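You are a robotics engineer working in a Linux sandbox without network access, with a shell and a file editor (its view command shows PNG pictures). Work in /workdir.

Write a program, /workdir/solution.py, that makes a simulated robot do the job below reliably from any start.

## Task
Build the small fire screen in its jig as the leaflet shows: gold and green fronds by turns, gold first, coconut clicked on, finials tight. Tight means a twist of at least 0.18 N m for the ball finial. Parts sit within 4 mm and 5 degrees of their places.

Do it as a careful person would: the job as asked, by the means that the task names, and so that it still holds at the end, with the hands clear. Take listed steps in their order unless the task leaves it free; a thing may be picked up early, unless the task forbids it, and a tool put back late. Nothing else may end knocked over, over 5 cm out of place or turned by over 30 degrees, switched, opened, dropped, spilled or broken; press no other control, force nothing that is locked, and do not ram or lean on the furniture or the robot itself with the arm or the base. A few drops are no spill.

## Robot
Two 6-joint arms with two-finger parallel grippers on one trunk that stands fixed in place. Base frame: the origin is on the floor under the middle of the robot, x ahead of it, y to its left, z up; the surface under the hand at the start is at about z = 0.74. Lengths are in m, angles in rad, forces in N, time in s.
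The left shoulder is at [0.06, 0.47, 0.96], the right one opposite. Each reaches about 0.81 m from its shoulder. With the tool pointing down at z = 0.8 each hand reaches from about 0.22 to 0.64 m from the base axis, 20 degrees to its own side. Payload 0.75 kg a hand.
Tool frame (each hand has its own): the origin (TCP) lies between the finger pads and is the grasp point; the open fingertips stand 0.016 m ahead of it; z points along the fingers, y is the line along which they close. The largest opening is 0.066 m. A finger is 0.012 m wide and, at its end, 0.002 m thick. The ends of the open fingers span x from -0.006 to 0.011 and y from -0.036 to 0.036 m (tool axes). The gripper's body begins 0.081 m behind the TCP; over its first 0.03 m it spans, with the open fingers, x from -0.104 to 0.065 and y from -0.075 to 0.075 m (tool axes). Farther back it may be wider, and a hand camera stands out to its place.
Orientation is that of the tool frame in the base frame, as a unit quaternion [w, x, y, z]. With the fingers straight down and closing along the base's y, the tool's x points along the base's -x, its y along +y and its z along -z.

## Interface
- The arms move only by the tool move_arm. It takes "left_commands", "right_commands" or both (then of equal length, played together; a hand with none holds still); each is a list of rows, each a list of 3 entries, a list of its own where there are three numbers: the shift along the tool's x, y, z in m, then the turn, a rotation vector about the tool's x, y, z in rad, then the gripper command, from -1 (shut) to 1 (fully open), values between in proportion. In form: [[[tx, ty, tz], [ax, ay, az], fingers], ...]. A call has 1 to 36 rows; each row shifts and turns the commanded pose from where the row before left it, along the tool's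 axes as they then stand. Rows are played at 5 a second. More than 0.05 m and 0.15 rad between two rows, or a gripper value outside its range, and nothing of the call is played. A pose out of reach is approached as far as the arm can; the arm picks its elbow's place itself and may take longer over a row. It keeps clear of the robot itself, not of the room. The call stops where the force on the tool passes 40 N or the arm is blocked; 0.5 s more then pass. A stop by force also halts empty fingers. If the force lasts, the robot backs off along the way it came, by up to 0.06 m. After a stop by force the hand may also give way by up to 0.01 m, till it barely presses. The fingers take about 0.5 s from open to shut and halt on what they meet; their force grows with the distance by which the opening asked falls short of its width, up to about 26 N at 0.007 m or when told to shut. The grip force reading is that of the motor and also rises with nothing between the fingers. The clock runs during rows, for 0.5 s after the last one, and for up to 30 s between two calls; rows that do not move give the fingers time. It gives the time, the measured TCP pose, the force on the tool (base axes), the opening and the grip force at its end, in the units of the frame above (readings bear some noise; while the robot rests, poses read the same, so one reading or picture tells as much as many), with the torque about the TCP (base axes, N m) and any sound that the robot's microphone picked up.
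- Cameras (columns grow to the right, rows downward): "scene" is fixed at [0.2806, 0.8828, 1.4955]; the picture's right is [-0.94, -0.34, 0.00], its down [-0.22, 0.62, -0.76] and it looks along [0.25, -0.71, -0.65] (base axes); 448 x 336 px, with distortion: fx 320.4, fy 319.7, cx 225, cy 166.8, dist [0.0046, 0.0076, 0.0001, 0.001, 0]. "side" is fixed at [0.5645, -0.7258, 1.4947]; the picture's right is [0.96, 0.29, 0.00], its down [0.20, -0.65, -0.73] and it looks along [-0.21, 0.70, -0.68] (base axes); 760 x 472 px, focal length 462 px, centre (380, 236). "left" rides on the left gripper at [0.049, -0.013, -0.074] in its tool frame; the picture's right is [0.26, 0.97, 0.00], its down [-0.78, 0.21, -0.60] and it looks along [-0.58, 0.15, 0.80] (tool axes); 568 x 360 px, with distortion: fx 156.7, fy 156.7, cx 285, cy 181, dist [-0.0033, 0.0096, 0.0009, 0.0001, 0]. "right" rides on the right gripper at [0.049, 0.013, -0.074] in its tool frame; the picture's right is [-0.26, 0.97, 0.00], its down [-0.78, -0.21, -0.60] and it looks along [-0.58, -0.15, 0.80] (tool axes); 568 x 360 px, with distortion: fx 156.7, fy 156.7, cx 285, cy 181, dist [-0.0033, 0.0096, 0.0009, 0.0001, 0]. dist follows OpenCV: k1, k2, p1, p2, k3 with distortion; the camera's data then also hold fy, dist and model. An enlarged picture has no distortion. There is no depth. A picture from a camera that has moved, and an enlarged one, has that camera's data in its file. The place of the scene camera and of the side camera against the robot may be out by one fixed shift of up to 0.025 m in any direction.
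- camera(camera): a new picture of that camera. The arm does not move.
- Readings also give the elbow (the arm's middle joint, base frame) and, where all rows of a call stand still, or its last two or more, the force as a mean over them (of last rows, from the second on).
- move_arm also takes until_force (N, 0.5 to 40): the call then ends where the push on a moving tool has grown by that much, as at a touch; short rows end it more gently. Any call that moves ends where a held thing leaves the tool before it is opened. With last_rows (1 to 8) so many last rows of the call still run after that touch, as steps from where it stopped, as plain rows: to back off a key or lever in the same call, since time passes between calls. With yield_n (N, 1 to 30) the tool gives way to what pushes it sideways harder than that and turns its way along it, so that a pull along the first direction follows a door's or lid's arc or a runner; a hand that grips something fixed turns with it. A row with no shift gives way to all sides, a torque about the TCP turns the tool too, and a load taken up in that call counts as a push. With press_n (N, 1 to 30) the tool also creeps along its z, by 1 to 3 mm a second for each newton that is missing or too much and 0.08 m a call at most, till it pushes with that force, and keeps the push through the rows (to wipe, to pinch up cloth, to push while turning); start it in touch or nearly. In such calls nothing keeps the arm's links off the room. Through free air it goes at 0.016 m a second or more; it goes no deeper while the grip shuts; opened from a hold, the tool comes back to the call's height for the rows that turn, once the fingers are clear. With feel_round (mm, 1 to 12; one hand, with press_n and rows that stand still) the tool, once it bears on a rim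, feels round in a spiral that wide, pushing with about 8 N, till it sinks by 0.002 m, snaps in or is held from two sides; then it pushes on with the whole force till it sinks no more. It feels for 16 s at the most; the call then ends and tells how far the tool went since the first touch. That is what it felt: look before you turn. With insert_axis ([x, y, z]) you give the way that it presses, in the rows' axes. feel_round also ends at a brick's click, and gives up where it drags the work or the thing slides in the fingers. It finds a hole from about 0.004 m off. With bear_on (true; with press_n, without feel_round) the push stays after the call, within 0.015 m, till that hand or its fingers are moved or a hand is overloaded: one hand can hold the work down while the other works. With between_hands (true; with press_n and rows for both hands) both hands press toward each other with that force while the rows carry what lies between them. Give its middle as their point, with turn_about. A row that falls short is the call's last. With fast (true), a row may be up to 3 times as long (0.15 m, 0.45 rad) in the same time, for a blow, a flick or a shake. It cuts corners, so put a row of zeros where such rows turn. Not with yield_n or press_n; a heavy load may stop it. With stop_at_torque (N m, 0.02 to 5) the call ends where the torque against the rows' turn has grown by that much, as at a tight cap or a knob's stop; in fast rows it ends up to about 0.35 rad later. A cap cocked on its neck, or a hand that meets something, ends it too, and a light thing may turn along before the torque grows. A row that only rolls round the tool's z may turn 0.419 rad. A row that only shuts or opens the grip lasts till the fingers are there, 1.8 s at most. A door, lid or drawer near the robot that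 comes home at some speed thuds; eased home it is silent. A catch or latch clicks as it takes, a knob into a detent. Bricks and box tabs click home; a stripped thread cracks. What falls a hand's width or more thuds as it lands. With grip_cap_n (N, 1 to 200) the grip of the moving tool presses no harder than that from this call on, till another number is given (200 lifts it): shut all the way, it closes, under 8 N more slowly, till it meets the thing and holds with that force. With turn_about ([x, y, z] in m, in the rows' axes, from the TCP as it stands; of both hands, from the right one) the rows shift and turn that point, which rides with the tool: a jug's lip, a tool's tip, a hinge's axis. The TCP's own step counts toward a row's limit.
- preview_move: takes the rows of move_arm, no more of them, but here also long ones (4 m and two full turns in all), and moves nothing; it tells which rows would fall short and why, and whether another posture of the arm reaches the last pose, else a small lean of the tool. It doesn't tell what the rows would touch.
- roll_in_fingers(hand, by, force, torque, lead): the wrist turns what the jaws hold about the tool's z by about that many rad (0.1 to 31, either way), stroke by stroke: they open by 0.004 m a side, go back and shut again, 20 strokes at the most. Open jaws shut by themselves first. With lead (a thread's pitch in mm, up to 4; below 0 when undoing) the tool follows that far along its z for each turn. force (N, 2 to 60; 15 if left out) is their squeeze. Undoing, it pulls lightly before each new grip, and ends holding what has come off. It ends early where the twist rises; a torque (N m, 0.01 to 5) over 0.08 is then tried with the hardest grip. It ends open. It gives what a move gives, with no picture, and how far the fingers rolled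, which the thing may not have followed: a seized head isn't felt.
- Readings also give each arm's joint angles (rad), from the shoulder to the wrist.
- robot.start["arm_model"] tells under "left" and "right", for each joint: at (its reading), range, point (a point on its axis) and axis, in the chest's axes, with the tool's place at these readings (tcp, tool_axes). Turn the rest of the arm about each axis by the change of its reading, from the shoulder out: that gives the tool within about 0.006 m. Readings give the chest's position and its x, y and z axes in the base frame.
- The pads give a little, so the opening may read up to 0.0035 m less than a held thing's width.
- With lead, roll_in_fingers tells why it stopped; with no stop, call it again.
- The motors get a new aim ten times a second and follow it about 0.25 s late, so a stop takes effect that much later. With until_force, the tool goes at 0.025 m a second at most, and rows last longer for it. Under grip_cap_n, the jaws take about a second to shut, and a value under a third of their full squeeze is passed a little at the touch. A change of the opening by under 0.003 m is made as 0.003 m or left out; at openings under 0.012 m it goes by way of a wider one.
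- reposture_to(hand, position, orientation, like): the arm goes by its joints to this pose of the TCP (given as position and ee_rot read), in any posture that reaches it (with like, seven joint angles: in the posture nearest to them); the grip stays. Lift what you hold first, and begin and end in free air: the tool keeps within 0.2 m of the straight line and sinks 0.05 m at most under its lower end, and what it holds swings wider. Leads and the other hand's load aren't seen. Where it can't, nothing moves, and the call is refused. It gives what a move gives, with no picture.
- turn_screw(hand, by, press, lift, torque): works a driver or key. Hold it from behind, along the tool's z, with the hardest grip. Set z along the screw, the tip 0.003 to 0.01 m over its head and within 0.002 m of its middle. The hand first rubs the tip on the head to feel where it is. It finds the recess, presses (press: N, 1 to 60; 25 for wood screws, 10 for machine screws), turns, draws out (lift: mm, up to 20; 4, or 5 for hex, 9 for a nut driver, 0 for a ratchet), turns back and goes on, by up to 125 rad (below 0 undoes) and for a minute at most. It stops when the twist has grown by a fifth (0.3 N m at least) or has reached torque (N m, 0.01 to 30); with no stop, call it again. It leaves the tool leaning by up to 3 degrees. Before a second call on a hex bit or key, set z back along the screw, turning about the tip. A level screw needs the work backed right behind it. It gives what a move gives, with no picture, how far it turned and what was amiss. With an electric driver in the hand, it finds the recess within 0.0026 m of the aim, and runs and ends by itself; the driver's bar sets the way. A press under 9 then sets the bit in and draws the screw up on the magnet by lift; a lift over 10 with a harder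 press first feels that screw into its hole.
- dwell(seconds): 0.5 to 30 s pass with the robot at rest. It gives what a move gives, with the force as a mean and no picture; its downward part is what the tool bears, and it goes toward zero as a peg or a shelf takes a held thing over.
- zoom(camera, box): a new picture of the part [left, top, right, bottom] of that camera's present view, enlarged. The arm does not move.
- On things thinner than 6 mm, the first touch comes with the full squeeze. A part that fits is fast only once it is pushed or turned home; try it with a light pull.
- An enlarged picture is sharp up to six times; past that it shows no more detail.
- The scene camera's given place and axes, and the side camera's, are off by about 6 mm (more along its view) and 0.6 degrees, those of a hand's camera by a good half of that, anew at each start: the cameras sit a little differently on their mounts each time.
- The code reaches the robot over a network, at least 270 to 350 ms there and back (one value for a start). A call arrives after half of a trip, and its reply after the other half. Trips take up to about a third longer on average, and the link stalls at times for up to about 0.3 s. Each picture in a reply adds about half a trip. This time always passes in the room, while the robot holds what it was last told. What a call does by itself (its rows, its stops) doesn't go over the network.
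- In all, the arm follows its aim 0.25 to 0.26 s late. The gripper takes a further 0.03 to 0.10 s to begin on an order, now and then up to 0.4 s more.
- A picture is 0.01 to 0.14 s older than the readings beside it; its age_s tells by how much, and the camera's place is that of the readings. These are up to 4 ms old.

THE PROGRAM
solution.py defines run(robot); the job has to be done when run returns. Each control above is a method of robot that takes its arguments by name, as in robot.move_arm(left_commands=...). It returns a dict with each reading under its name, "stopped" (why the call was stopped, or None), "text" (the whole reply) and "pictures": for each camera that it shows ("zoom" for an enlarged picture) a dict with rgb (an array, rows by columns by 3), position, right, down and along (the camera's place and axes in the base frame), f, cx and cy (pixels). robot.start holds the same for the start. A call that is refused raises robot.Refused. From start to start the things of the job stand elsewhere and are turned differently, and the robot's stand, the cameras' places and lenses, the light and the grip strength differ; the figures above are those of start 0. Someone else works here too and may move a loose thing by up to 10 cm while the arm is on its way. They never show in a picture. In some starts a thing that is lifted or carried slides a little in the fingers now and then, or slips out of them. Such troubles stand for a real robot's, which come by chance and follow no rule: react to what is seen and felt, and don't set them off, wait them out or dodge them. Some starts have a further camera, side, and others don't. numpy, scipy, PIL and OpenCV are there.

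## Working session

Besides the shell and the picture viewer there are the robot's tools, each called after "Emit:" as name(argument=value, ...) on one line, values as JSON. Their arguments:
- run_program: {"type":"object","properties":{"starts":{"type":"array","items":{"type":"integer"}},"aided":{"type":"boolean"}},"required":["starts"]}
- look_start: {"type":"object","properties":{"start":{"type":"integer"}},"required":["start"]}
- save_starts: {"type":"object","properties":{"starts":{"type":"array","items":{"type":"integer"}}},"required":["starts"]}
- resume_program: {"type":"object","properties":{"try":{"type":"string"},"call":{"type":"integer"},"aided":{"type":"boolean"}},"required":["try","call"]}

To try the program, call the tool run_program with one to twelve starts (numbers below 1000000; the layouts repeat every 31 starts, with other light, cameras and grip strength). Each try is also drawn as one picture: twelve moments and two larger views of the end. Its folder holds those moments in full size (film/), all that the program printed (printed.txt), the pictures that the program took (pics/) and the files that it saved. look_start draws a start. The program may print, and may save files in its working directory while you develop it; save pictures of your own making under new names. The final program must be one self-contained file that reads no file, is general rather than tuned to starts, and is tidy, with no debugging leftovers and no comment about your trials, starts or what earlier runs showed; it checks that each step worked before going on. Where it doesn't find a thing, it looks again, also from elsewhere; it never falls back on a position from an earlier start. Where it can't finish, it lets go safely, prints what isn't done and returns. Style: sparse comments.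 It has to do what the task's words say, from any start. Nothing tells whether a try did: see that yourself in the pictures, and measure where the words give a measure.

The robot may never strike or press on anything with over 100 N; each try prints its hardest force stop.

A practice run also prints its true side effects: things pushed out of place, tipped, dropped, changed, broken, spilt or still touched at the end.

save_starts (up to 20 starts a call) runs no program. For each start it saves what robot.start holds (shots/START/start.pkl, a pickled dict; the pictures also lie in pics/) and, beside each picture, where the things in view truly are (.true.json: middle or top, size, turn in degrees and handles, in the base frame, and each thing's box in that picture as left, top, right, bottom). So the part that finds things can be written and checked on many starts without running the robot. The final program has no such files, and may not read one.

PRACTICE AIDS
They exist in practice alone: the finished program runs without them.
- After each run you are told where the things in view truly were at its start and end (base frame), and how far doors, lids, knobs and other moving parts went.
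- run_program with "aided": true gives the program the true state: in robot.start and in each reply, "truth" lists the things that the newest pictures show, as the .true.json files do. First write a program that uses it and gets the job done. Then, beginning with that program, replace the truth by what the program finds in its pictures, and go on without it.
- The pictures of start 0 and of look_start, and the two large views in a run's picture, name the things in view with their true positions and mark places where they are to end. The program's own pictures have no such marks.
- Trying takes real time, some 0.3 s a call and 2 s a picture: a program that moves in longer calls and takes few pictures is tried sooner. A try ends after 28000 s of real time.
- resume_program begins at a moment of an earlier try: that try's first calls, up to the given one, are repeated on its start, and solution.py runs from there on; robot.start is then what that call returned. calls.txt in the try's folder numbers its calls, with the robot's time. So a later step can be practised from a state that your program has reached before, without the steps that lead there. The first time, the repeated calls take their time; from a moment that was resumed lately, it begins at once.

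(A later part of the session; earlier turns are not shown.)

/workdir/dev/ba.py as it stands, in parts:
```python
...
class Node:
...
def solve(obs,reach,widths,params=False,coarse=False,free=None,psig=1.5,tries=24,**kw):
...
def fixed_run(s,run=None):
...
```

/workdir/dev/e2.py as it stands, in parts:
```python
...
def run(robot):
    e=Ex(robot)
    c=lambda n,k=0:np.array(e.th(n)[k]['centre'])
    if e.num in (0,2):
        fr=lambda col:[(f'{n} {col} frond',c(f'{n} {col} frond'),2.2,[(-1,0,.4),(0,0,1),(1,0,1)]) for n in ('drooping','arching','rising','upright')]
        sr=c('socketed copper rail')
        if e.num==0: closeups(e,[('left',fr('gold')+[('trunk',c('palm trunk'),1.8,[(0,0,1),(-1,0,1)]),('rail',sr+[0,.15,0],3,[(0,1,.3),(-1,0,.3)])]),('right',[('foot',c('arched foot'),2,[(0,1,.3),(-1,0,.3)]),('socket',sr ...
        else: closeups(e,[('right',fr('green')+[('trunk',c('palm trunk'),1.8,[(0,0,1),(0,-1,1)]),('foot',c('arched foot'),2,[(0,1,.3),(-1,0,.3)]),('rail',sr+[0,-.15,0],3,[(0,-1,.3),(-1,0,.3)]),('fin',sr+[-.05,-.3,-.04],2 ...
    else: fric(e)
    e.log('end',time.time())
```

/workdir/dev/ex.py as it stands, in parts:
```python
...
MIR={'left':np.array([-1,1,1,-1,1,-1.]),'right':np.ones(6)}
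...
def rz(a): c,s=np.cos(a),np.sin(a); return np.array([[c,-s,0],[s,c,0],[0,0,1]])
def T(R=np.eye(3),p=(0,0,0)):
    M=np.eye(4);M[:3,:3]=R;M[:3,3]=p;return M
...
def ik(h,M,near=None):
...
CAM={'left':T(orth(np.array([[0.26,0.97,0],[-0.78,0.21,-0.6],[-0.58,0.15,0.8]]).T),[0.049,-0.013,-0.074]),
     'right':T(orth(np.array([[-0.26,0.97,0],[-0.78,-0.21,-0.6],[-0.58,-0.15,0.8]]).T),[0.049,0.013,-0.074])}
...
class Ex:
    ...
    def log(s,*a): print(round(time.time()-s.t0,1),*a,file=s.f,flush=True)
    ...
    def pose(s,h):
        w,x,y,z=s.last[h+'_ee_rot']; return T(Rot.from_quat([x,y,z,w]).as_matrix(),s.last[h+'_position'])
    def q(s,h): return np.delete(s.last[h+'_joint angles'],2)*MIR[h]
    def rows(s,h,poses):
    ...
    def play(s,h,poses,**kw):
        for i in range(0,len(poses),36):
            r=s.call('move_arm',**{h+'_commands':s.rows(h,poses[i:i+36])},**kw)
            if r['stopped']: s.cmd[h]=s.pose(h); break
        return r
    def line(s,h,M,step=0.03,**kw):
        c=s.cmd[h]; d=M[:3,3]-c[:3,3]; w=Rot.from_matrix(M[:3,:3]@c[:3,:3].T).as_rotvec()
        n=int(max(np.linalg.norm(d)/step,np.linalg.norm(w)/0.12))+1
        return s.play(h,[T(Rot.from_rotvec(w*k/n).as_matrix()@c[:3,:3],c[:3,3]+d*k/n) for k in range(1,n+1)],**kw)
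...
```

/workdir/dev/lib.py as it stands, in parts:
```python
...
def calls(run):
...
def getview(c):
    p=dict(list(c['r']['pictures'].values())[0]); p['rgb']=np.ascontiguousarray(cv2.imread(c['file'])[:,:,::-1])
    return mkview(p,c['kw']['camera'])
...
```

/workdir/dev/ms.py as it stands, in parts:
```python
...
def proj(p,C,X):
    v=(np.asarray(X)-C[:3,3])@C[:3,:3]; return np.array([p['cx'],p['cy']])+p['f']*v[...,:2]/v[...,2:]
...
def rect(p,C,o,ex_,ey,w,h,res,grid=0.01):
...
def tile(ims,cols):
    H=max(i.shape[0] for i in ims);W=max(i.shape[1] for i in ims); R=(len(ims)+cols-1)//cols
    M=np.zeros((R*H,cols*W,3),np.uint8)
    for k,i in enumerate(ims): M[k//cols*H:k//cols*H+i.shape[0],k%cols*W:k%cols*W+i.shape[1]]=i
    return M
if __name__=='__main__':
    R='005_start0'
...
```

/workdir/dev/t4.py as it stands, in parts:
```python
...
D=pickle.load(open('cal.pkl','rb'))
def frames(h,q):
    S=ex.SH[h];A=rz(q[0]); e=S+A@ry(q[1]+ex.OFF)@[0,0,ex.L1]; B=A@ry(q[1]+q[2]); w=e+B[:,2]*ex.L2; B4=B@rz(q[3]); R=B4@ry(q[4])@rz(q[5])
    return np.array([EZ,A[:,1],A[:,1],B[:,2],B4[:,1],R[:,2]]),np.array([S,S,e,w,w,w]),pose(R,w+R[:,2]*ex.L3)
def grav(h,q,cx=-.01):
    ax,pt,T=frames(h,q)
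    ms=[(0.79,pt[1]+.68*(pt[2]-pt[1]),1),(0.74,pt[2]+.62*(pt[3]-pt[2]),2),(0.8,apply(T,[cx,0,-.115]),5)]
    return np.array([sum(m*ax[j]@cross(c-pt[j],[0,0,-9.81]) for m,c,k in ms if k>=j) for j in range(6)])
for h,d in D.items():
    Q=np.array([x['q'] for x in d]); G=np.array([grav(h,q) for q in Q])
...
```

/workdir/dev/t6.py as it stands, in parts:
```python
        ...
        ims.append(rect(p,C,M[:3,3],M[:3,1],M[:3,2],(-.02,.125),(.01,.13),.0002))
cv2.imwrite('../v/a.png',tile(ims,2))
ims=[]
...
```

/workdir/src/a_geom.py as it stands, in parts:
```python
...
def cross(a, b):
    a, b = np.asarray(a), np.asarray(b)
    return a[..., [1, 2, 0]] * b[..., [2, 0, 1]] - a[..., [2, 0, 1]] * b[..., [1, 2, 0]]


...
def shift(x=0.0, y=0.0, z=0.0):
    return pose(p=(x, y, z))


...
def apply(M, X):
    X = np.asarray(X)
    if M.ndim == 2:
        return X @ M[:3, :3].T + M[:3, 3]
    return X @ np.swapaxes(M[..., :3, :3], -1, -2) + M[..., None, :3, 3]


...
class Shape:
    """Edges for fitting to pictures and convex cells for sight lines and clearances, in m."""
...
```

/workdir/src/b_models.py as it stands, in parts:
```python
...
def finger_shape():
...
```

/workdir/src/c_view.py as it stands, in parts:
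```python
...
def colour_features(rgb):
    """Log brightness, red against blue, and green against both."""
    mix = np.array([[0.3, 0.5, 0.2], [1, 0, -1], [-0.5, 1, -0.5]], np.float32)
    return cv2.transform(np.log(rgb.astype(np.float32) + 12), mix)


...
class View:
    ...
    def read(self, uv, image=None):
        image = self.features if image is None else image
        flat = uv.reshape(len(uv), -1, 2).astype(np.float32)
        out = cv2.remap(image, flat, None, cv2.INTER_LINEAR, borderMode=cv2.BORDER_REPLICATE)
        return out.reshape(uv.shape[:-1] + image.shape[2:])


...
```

```bash
cd /workdir/dev && cat > t7.py <<'EOF'
from lib import *
import ex
s=open('t4.py').read(); exec(s[s.index('def frames'):s.index('for h,d in D')])
np.set_printoptions(suppress=True,linewidth=200,precision=2)
def scat(X,Y,Cc,title,W=460,H=260):
    im=np.full((H,W,3),255,np.uint8); x0,x1,y0,y1=X.min(),X.max()+1e-9,Y.min(),Y.max()
    cv2.line(im,(0,int(H-8+y0/(y1-y0)*(H-25))),(W,int(H-8+y0/(y1-y0)*(H-25))),(200,)*3)
    for x,y,c in zip(X,Y,Cc): cv2.circle(im,(int(8+(x-x0)/(x1-x0)*(W-16)),int(H-8-(y-y0)/(y1-y0)*(H-25))),3,[(0,0,255),(255,0,0),(0,160,0),(0,160,255),(255,0,255),(0,0,0)][abs(c)-1],-1 if c>0 else 1)
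    cv2.putText(im,f'{title} x {x0:.2f}..{x1:.2f} y {y0:.1f}..{y1:.1f}',(5,12),0,.45,(0,0,0)); cv2.rectangle(im,(0,0),(W-1,H-1),(128,)*3); return im
A=[]
for i,s in enumerate((1,3,5)):
    cs=calls(f'006_start{s}')
    for k,c in enumerate(cs):
        if c['name']=='move_arm' and len(c['kw'])==2 and len(c['kw']['left_commands'])==5:
            for n,h in enumerate(ex.SH):
                q=np.delete(c['r'][h+'_joint angles'],2)*ex.MIR[h]; q2=np.delete(cs[k+1]['r'][h+'_joint angles'],2)*ex.MIR[h]
                qc=ex.ik(h,c['cmd'][h],q); qp=ex.ik(h,cs[k-1]['cmd'][h],q)
                A.append((2*i+n+1,q,(q-qc)*1000,(q2-qc)*1000,np.sign(qc-qp),grav(h,q)))
I,Q,E,E2,S,G=map(np.array,zip(*A)); ims=[]
for j in range(6):
    x=G[:,j] if j else Q[:,0]
    ims.append(scat(x,E[:,j],(I*S[:,j]).astype(int),f'q{j}'))
    for EE in (E,E2):
      for i in range(1,7,1 if EE is E else 6):
        m=I==i; B=np.column_stack([G[m,j],S[m,j],S[m,j]*abs(G[m,j]),np.ones(m.sum())]); z=np.linalg.solve(B.T@B+np.diag([1e-4,1e-4,1e-4,3]),B.T@EE[m,j]); print(j,i,z,np.std(EE[m,j]-B@z).round(2),end=' | ' if i%3 else '\n')
    print()
cv2.imwrite('../v/a.png',tile(ims,3)); pickle.dump((I,Q,E,E2,S),open('fr.pkl','wb'))
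EOF
rm -f ../v/*; python t7.py
```

```text
0 1 [ 0.   -3.39  0.   -0.09] 2.59 | 0 2 [ 0.   -2.82  0.    0.14] 2.41 | 0 3 [ 0.   -2.75  0.    0.49] 2.52
0 4 [ 0.   -2.64  0.    0.48] 1.83 | 0 5 [ 0.   -3.3   0.   -0.12] 2.11 | 0 6 [ 0.   -2.09  0.    0.23] 2.19
0 1 [ 0.   -2.95  0.   -0.15] 2.39 | 
1 1 [ 2.54 -1.93 -1.74  0.54] 1.82 | 1 2 [ 2.72 -4.55 -1.21  0.09] 2.34 | 1 3 [ 2.56 -4.33 -1.37  1.21] 1.54
1 4 [ 2.29 -5.02 -1.05  1.53] 2.1 | 1 5 [ 2.32 -2.94 -1.65  1.32] 2.0 | 1 6 [ 2.43 -3.47 -1.43  1.42] 1.64
1 1 [ 2.46 -2.07 -1.57  0.64] 1.78 | 
2 1 [ 2.29 -4.9  -0.49 -0.16] 3.44 | 2 2 [  1.99 -13.73   1.41   0.56] 3.48 | 2 3 [ 2.26  4.48 -2.99 -0.15] 2.26
2 4 [ 2.45  3.6  -2.41 -0.77] 3.95 | 2 5 [  2.19 -18.31   2.7    0.73] 3.53 | 2 6 [ 2.19 -7.11  0.15 -0.22] 2.38
2 1 [ 2.33 -2.33 -0.89 -0.19] 3.0 | 
3 1 [ 8.97 -1.78 -7.32  0.61] 4.23 | 3 2 [13.86 -2.87 -6.69 -0.19] 4.48 | 3 3 [12.27 -2.87 -4.33 -0.7 ] 4.73
3 4 [12.19 -2.34 -1.49 -0.93] 3.17 | 3 5 [ 3.54 -2.97 -0.77  0.96] 5.46 | 3 6 [11.81 -3.32 -0.25 -1.02] 3.78
3 1 [ 9.54 -0.89 -9.    0.9 ] 4.53 | 
4 1 [ 3.52 -2.21 -2.59  0.53] 3.44 | 4 2 [11.12 -7.05 10.12 -1.37] 3.23 | 4 3 [ 6.18 -4.83  1.19  0.34] 2.8
4 4 [ 3.13 -3.76 -2.51  0.32] 3.37 | 4 5 [ 7.14 -3.92  3.79 -0.09] 3.71 | 4 6 [ 7.92 -4.16  3.12  0.35] 2.64
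4 1 [ 3.05 -1.16 -3.81  0.65] 3.13 | 
5 1 [19.67 -3.21  8.81  0.5 ] 4.99 | 5 2 [39.93 -4.06 33.6  -0.71] 5.2 | 5 3 [-26.64  -3.34   3.07   2.28] 4.41
5 4 [19.03 -2.83 67.33  0.14] 3.13 | 5 5 [59.5  -2.31  5.5  -0.64] 6.53 | 5 6 [12.28 -3.41 -7.62 -0.05] 3.41
5 1 [ 22.44  -2.22 -10.67   0.37] 4.9 | 
```

View /workdir/v/a.png

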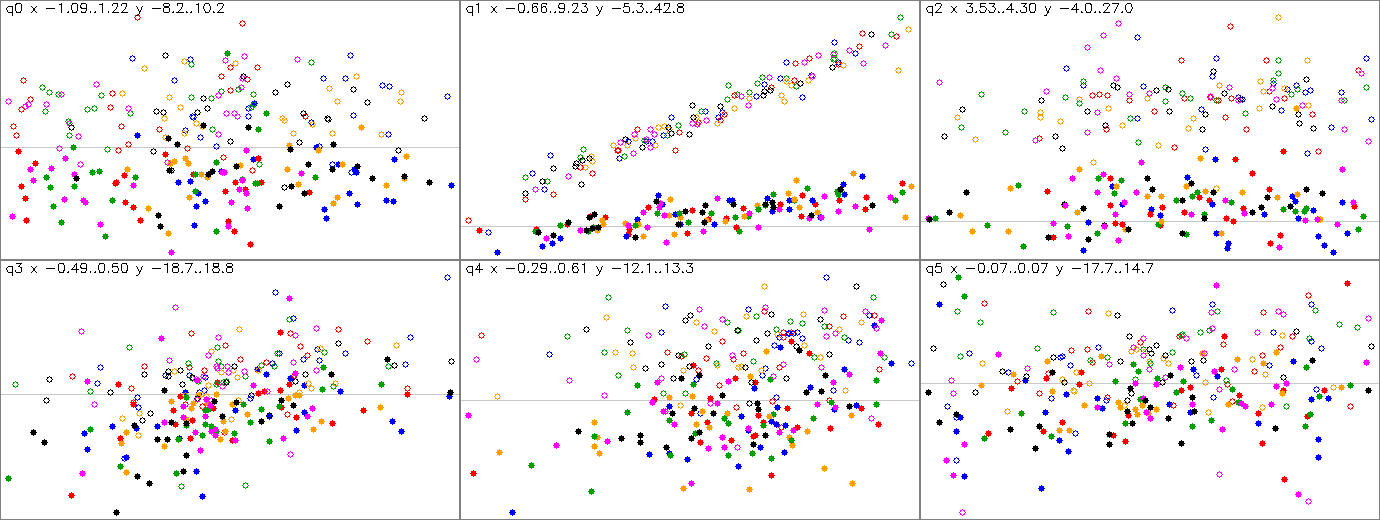

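```bash
cd /workdir/dev && cat > t8.py <<'EOF'
from lib import *
import ex
s=open('t4.py').read(); exec(s[s.index('def frames'):s.index('for h,d in D')])
np.set_printoptions(suppress=True,linewidth=200,precision=2)
I,Q,E,E2,S=pickle.load(open('fr.pkl','rb'))
a=np.array([i for i in range(len(I)) if i%4<2]); b=a+2
G=np.array([grav('right',q) for q in Q[a]])
half=-(E[a]-E[b])/2*S[a]; mean=(E[a]+E[b])/2; res=[]
for j in range(6):
    B=np.column_stack([np.ones(len(G)),abs(G[:,j])]); z=np.linalg.lstsq(B,half[:,j])[0]
    B2=np.column_stack([np.ones(len(G))*(j==1),G[:,j]]); z2=np.linalg.lstsq(B2,mean[:,j])[0]; res.append(mean[:,j]-B2@z2)
    print(j,'half',z,np.std(half[:,j]-B@z).round(2),[half[I[a]==i,j].mean().round(1).item() for i in range(1,7)],'mean',z2,np.std(res[-1]).round(2),'creep',np.mean((E2-E)[:,j]*S[:,j]).round(2))
res=np.array(res).T
X=[]
for q,r in zip(Q[a],res):
    ax,pt,T=frames('right',q); X.append(np.r_[ax.T,cross(ax,T[:3,3]-pt).T]@r)
print(np.std(X,0),np.abs(X).max(0))
cs=calls('006_start1')
for c in cs[5:9]: print(c['name'],c['r']['text'][:200].replace('\n',' | '),c['r']['time_s'],round(c['wall'],1))
EOF
python t8.py
```

```text
0 half [2.83 0.  ] 1.73 [3.4, 2.8, 2.8, 2.6, 3.3, 2.1] mean [0. 0.] 1.59 creep 0.3
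1 half [3.21 1.45] 1.49 [9.9, 9.8, 11.1, 10.0, 11.0, 8.8] mean [1.18 2.42] 1.5 creep 0.73
2 half [2.67 1.11] 2.39 [6.9, 8.0, 7.3, 5.9, 7.7, 6.5] mean [0.   2.23] 2.33 creep 1.02
3 half [2.71 4.34] 3.13 [3.0, 4.3, 3.5, 2.7, 3.1, 3.5] mean [ 0.   11.44] 3.26 creep 0.77
4 half [ 4.42 -2.53] 2.5 [3.0, 3.8, 4.6, 4.4, 2.9, 3.5] mean [0.   6.42] 2.32 creep 0.73
5 half [  2.99 -10.61] 3.46 [2.9, 2.8, 3.3, 1.3, 2.2, 3.6] mean [ 0.   24.22] 3.64 creep 0.37
[1.7  1.64 1.71 0.34 0.4  0.48] [4.48 4.49 4.64 0.9  0.97 1.53]
reposture_to time_s: 9.1 | left_position: [0.3518, 0.4493, 1.1452] | left_ee_rot: [0.141, 0.0, 0.99, 0.0] | left_wrist_force: [2.3, 0.2, 2.1] | left_wrist_torque: [-0.03, 0.02, 0.01] | left_grip_width: 0.066 | left_gripper_fo 9.1 6.5
reposture_to time_s: 10.7 | left_position: [0.4304, 0.3285, 1.102] | left_ee_rot: [0.17, -0.248, 0.953, -0.025] | left_wrist_force: [-2.9, 1.9, -1.7] | left_wrist_torque: [0.02, 0.05, 0.02] | left_grip_width: 0.066 | left_gri 10.7 7.4
move_arm time_s: 12.6 | left_position: [0.4457, 0.3416, 1.1451] | left_ee_rot: [0.242, -0.28, 0.927, -0.055] | left_wrist_force: [-0.6, -0.2, -2.0] | left_wrist_torque: [0.02, 0.05, 0.02] | left_grip_width: 0.066 | left_g 12.6 9.1
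move_arm time_s: 13.6 | left_position: [0.4458, 0.3416, 1.1456] | left_ee_rot: [0.242, -0.281, 0.927, -0.055] | left_wrist_force: [0.1, 0.1, -0.2] | left_mean force: [-0.15, -0.12, -1.73] | left_wrist_torque: [-0.02, 0. 13.6 9.8
```

```bash
cd /workdir/dev && cat > hv.py <<'EOF'
from ba import *
import ex
def hand_run(s,run):
    N,obs,cs=fixed_run(s,run); nodes=obs[0][2]; H=[]
    tags={int(l.split()[2]):l.split(None,5)[5].strip() for l in open(f'../runs/{run}/log.txt') if ' pic ' in l and len(l.split())>5}
    fs=Shape(finger_shape()); fs.weight[:]=0
    for k,c in enumerate(cs):
        if tags.get(c['n'])=='wide':
            h=c['kw']['camera']; v=getview(c); r=c['last']; Cm=ex.CAM[h]
            cam=Node('cam',v.told,[2.5]*3+[6]*3,pivot=apply(inv(Cm),[0,0,-.15])); w=r[h+'_grip_width']/2
            F=[Node('f',inv(Cm)@shift(0,w),[0]*6,cam,shape=fs),Node('f',inv(Cm)@pose(np.diag([1,-1,1.]))@shift(0,w),[0]*6,cam,shape=fs)]
            o=(v,cam,nodes+F); best=None
            for t in range(6):
                cam.x[:]=0
                solve([o],30,[1,.5],coarse=True,free=[cam],tries=60); solve([o],8,[2,1,.5],free=[cam]); P=solve([o],4,[.5,0],free=[cam])
                p=P[0]; sc=np.mean(p.like[p.rim]>.15)
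                if best is None or sc>best[0]: best=(sc,cam.x.copy(),len(p))
                if sc>.7: break
            cam.x[:]=best[1]; z=(getview(cs[k+1]),cam,nodes+F); z[0].tag=tags[c['n']+1]; v.tag='wide'
            print(round(best[0],2),end=' ')
            if best[0]>.5: H+=[o,z]
    for w in ([1,.5],[0,0]): solve(obs+H,6,w,spacing=3)
    return N,obs,H,cs
if __name__=='__main__':
    out={}
    for s in (0,2):
        N,obs,H,cs=hand_run(s,f'006_start{s}')
        out[s]=dict(N={k:n.M for k,n in N.items()},pics=[(o[0].tag,o[0].p,o[1].M) for o in H],truth=cs[0]['r']['truth'])
        ims=[]
        for i,o in enumerate(H[1::2]): im=cv2.resize(o[0].rgb[:,:,::-1],None,fx=.5,fy=.5); cv2.putText(im,str(2*i+1),(3,14),0,.5,(0,255,255)); ims.append(im)
        cv2.imwrite(f'../v/{s}.png',tile(ims,5))
    pickle.dump(out,open('hx.pkl','wb'))
EOF
rm -f ../v/*; python hv.py
```

```text
0 {'rail_rack': 0.9, 'green_rack': 0.81, 'foot_rack': 0.81, 'jig': 0.85, 'sr': 0.86, 'pr': 0.84, 'u': 0.97, 'gold_rack': 0.78, 'panel_rack': 0.93, 'panel': 0.95} [0.5351 0.1108] -0.05
0.84 0.85 0.84 0.84 0.8 0.82 0.81 0.87 0.85 0.77 0.85 0.86 0.88 0.85 0.71 0.82 0.81 0.77 0.79 0.85 0.91 2 {'rail_rack': 0.89, 'gold_rack': 0.76, 'green_rack': 0.73, 'foot_rack': 0.78, 'jig': 0.82, 'sr': 0.84, 'pr': 0.93, 'u': 0.94, 'panel_rack': 0.93, 'panel': 0.96} [0.5352 0.0108] 0.04
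0.83 0.74 0.77 0.8 0.77 0.77 0.77 0.86 0.77 0.8 0.79 0.77 0.85 0.8 0.75 0.81 0.75 
```

View /workdir/v/0.png

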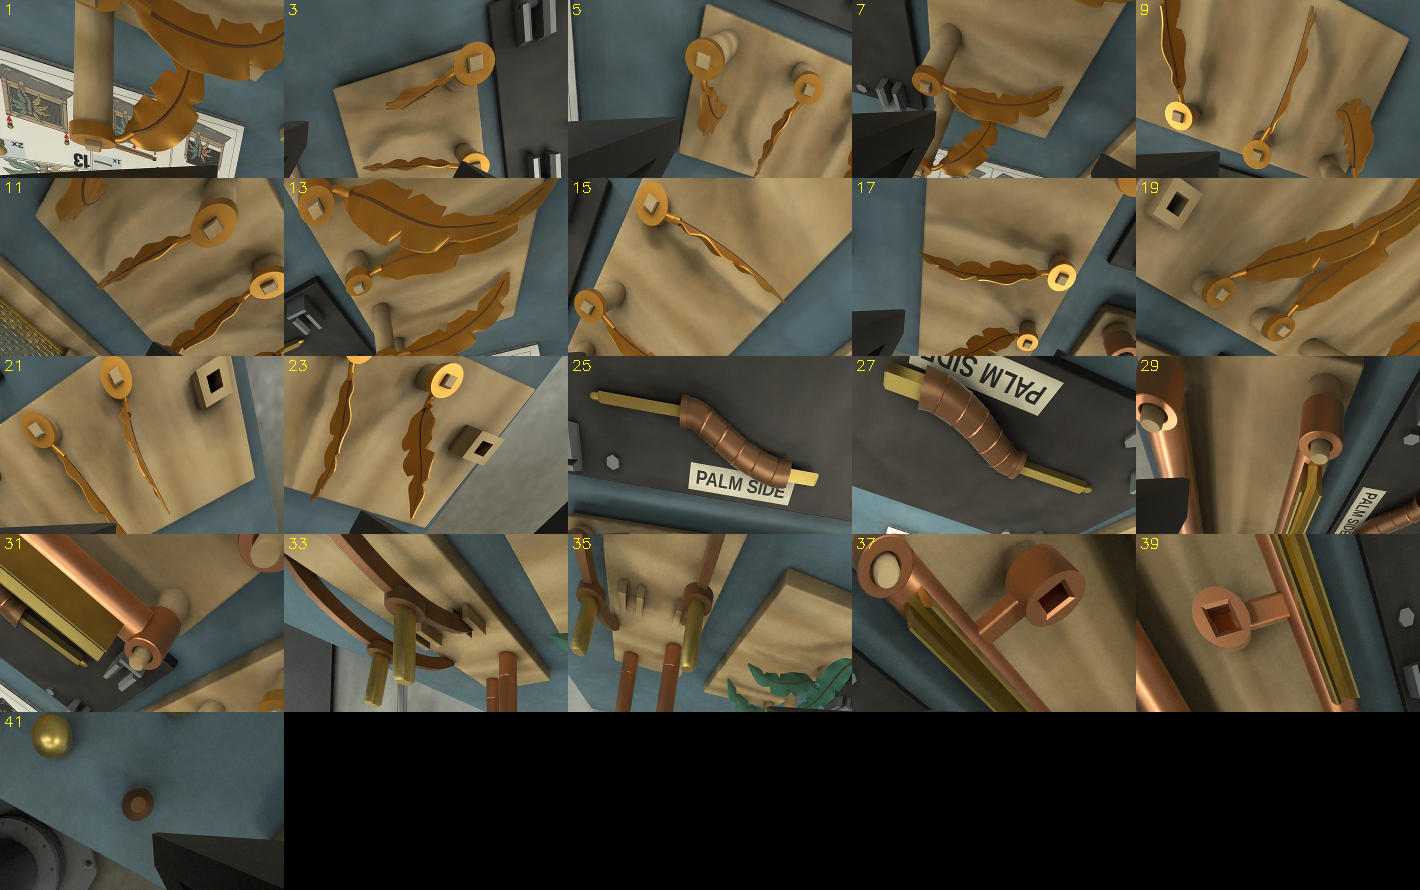

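View /workdir/v/2.png

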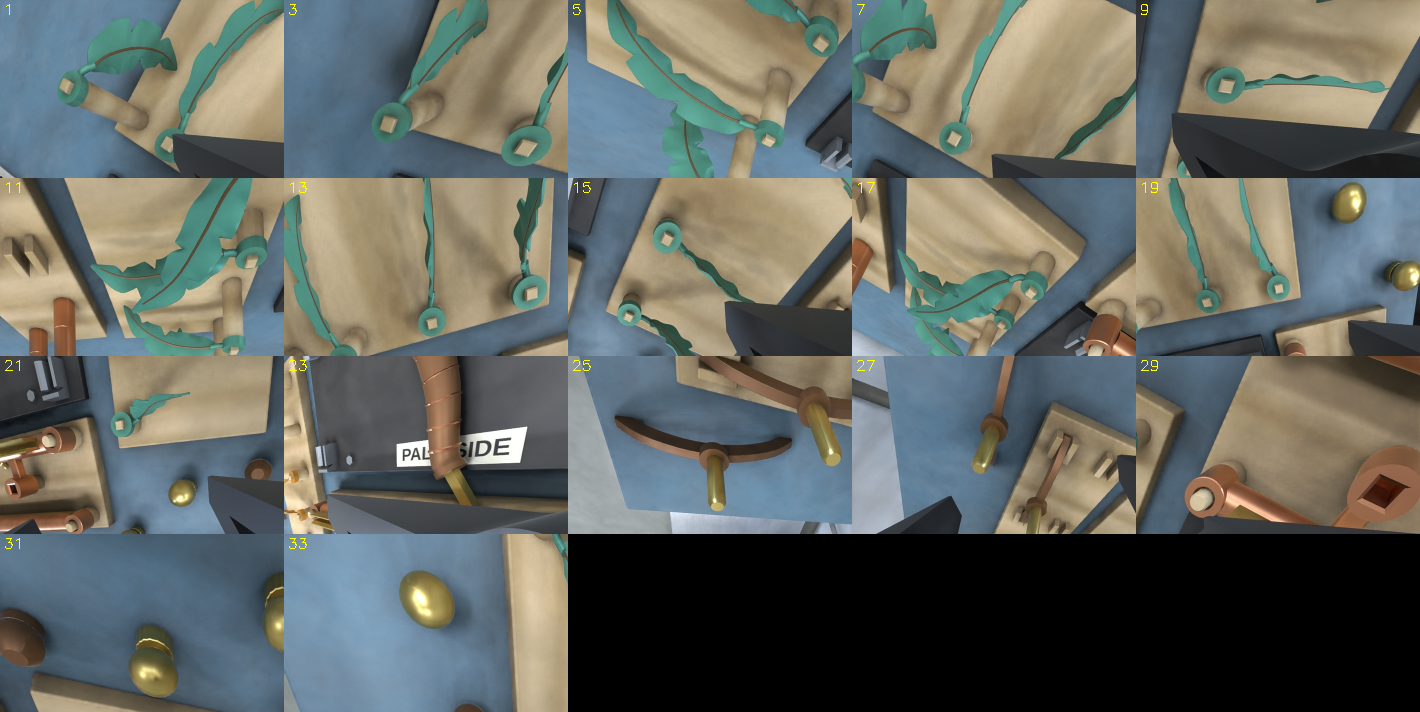

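```bash
cd /workdir/dev && cat > t6.py <<'EOF'
from lib import *
from ms import proj
F=pickle.load(open('hx.pkl','rb')); FX=pickle.load(open('fx.pkl','rb'))
names=['drooping','arching','rising','upright']; ims=[]
ys=np.arange(0,.125,.001); zs=np.arange(.015,.125,.001)
for col,sg,s in (('gold',1,0),('green',-1,2)):
    V=[]
    for d in [F[s]]+list(FX.values()):
        for t,p,C in d['pics']:
            if col+' frond' in t:
                f=colour_features(p['rgb']); m=(f[...,1]>1.15) if sg>0 else (f[...,2]>.16)&(f[...,1]<.1)
                val=np.where(m,1.,-1.); val[(p['rgb'].max(-1)<75)&~m]=0
                V.append((p,inv(d['N'][col+'_rack'])@C,val.astype(np.float32)))
    for k in range(4):
        def occ(x0,sl,ys=ys,zs=zs):
            X=np.stack(np.broadcast_arrays(FROND_POSTS[k][0]*MM+x0+sl*ys[None],sg*ys[None],zs[:,None]),-1); pos=0;neg=0
            for p,C,val in V:
                u=proj(p,C,X).astype(np.float32)-.5; v=cv2.remap(val,u,None,cv2.INTER_LINEAR); pos=pos+np.maximum(v,0);neg=neg+np.maximum(-v,0)
            return pos/(pos+neg+.5)
        sc={(x0,sl):(occ(x0,sl)[:,15:]**6).sum() for x0 in np.arange(-.006,.0061,.001) for sl in np.arange(-.24,.241,.03)}
        x0,sl=max(sc,key=sc.get); print(col,names[k],round(x0/MM,1),round(sl,2))
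        o=occ(x0,sl,np.arange(-.015,.12,.0003),np.arange(.125,.02,-.0003)); im=cv2.cvtColor((o**2*255).astype(np.uint8),cv2.COLOR_GRAY2BGR)
        for g in range(-10,130,10):
            x=int((g+15)/.3);y=int((125-g)/.3); im[::3,x:x+1]=(0,200,255); im[y:y+1,::3]=(0,200,255); cv2.putText(im,str(g),(x+1,10),0,.35,(0,255,255)); cv2.putText(im,str(g),(0,y-1),0,.35,(0,255,255))
        ims.append(im); pickle.dump(o,open(f'occ_{col}{k}.pkl','wb'))
cv2.imwrite('../v/a.png',tile([ims[i] for i in (0,4,1,5,2,6,3,7)],2))
EOF
rm -f ../v/*; python t6.py
```

```text
gold drooping 6.0 -0.21
gold arching 3.0 0.12
gold rising 0.0 -0.12
gold upright 6.0 0.09
green drooping 0.0 -0.21
green arching 5.0 0.06
green rising -1.0 -0.12
green upright 4.0 0.12
```

View /workdir/v/a.png

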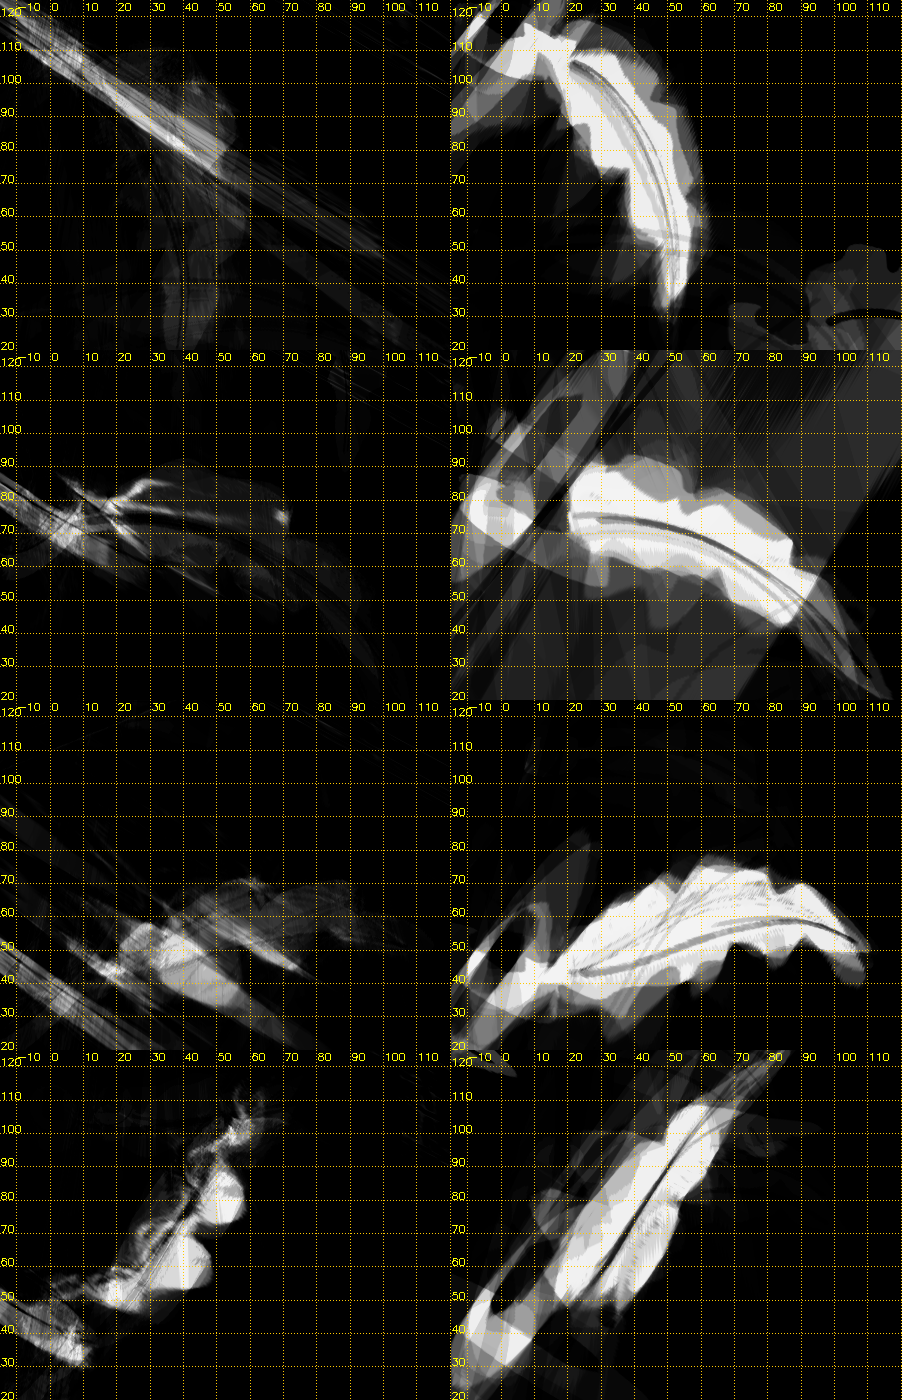

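```bash
cd /workdir/dev && rm occ_*; cat > t6.py <<'EOF'
from lib import *
from ms import proj
F=pickle.load(open('hx.pkl','rb')); FX=pickle.load(open('fx.pkl','rb'))
ims=[]
t,p,C=[x for x in FX[12]['pics'] if 'foot' in x[0]][1]
R=rz(-161*DEG+0*np.pi/2)
ims.append(rect(p,C,(.396,-.485,.756),EX,EY,(-.09,.09),(-.06,.07),.00026))
t,p,C=F[0]['pics'][25]
ims.append(rect(p,C,(.489,.145,.761),EY,-EX,(-.105,.105),(-.04,.04),.0003))
M=F[0]['N']['sr']
t,p,C=F[0]['pics'][39]
ims.append(rect(p,C,apply(M,[0,0,.025]),M[:3,0],M[:3,1],(-.065,.025),(-.12,-.06),.00015))
t,p,C=F[0]['pics'][31]
ims.append(rect(p,C,apply(M,[0,0,0]),M[:3,1],M[:3,2],(.09,.185),(-.02,.06),.00017))
ims.append(F[0]['pics'][29][1]['rgb'][:,:,::-1]); ims.append(F[2]['pics'][31][1]['rgb'][:,:,::-1])
cv2.imwrite('../v/a.png',tile(ims,2))
EOF
rm -f ../v/*; python t6.py
```

```text
(no output)
```

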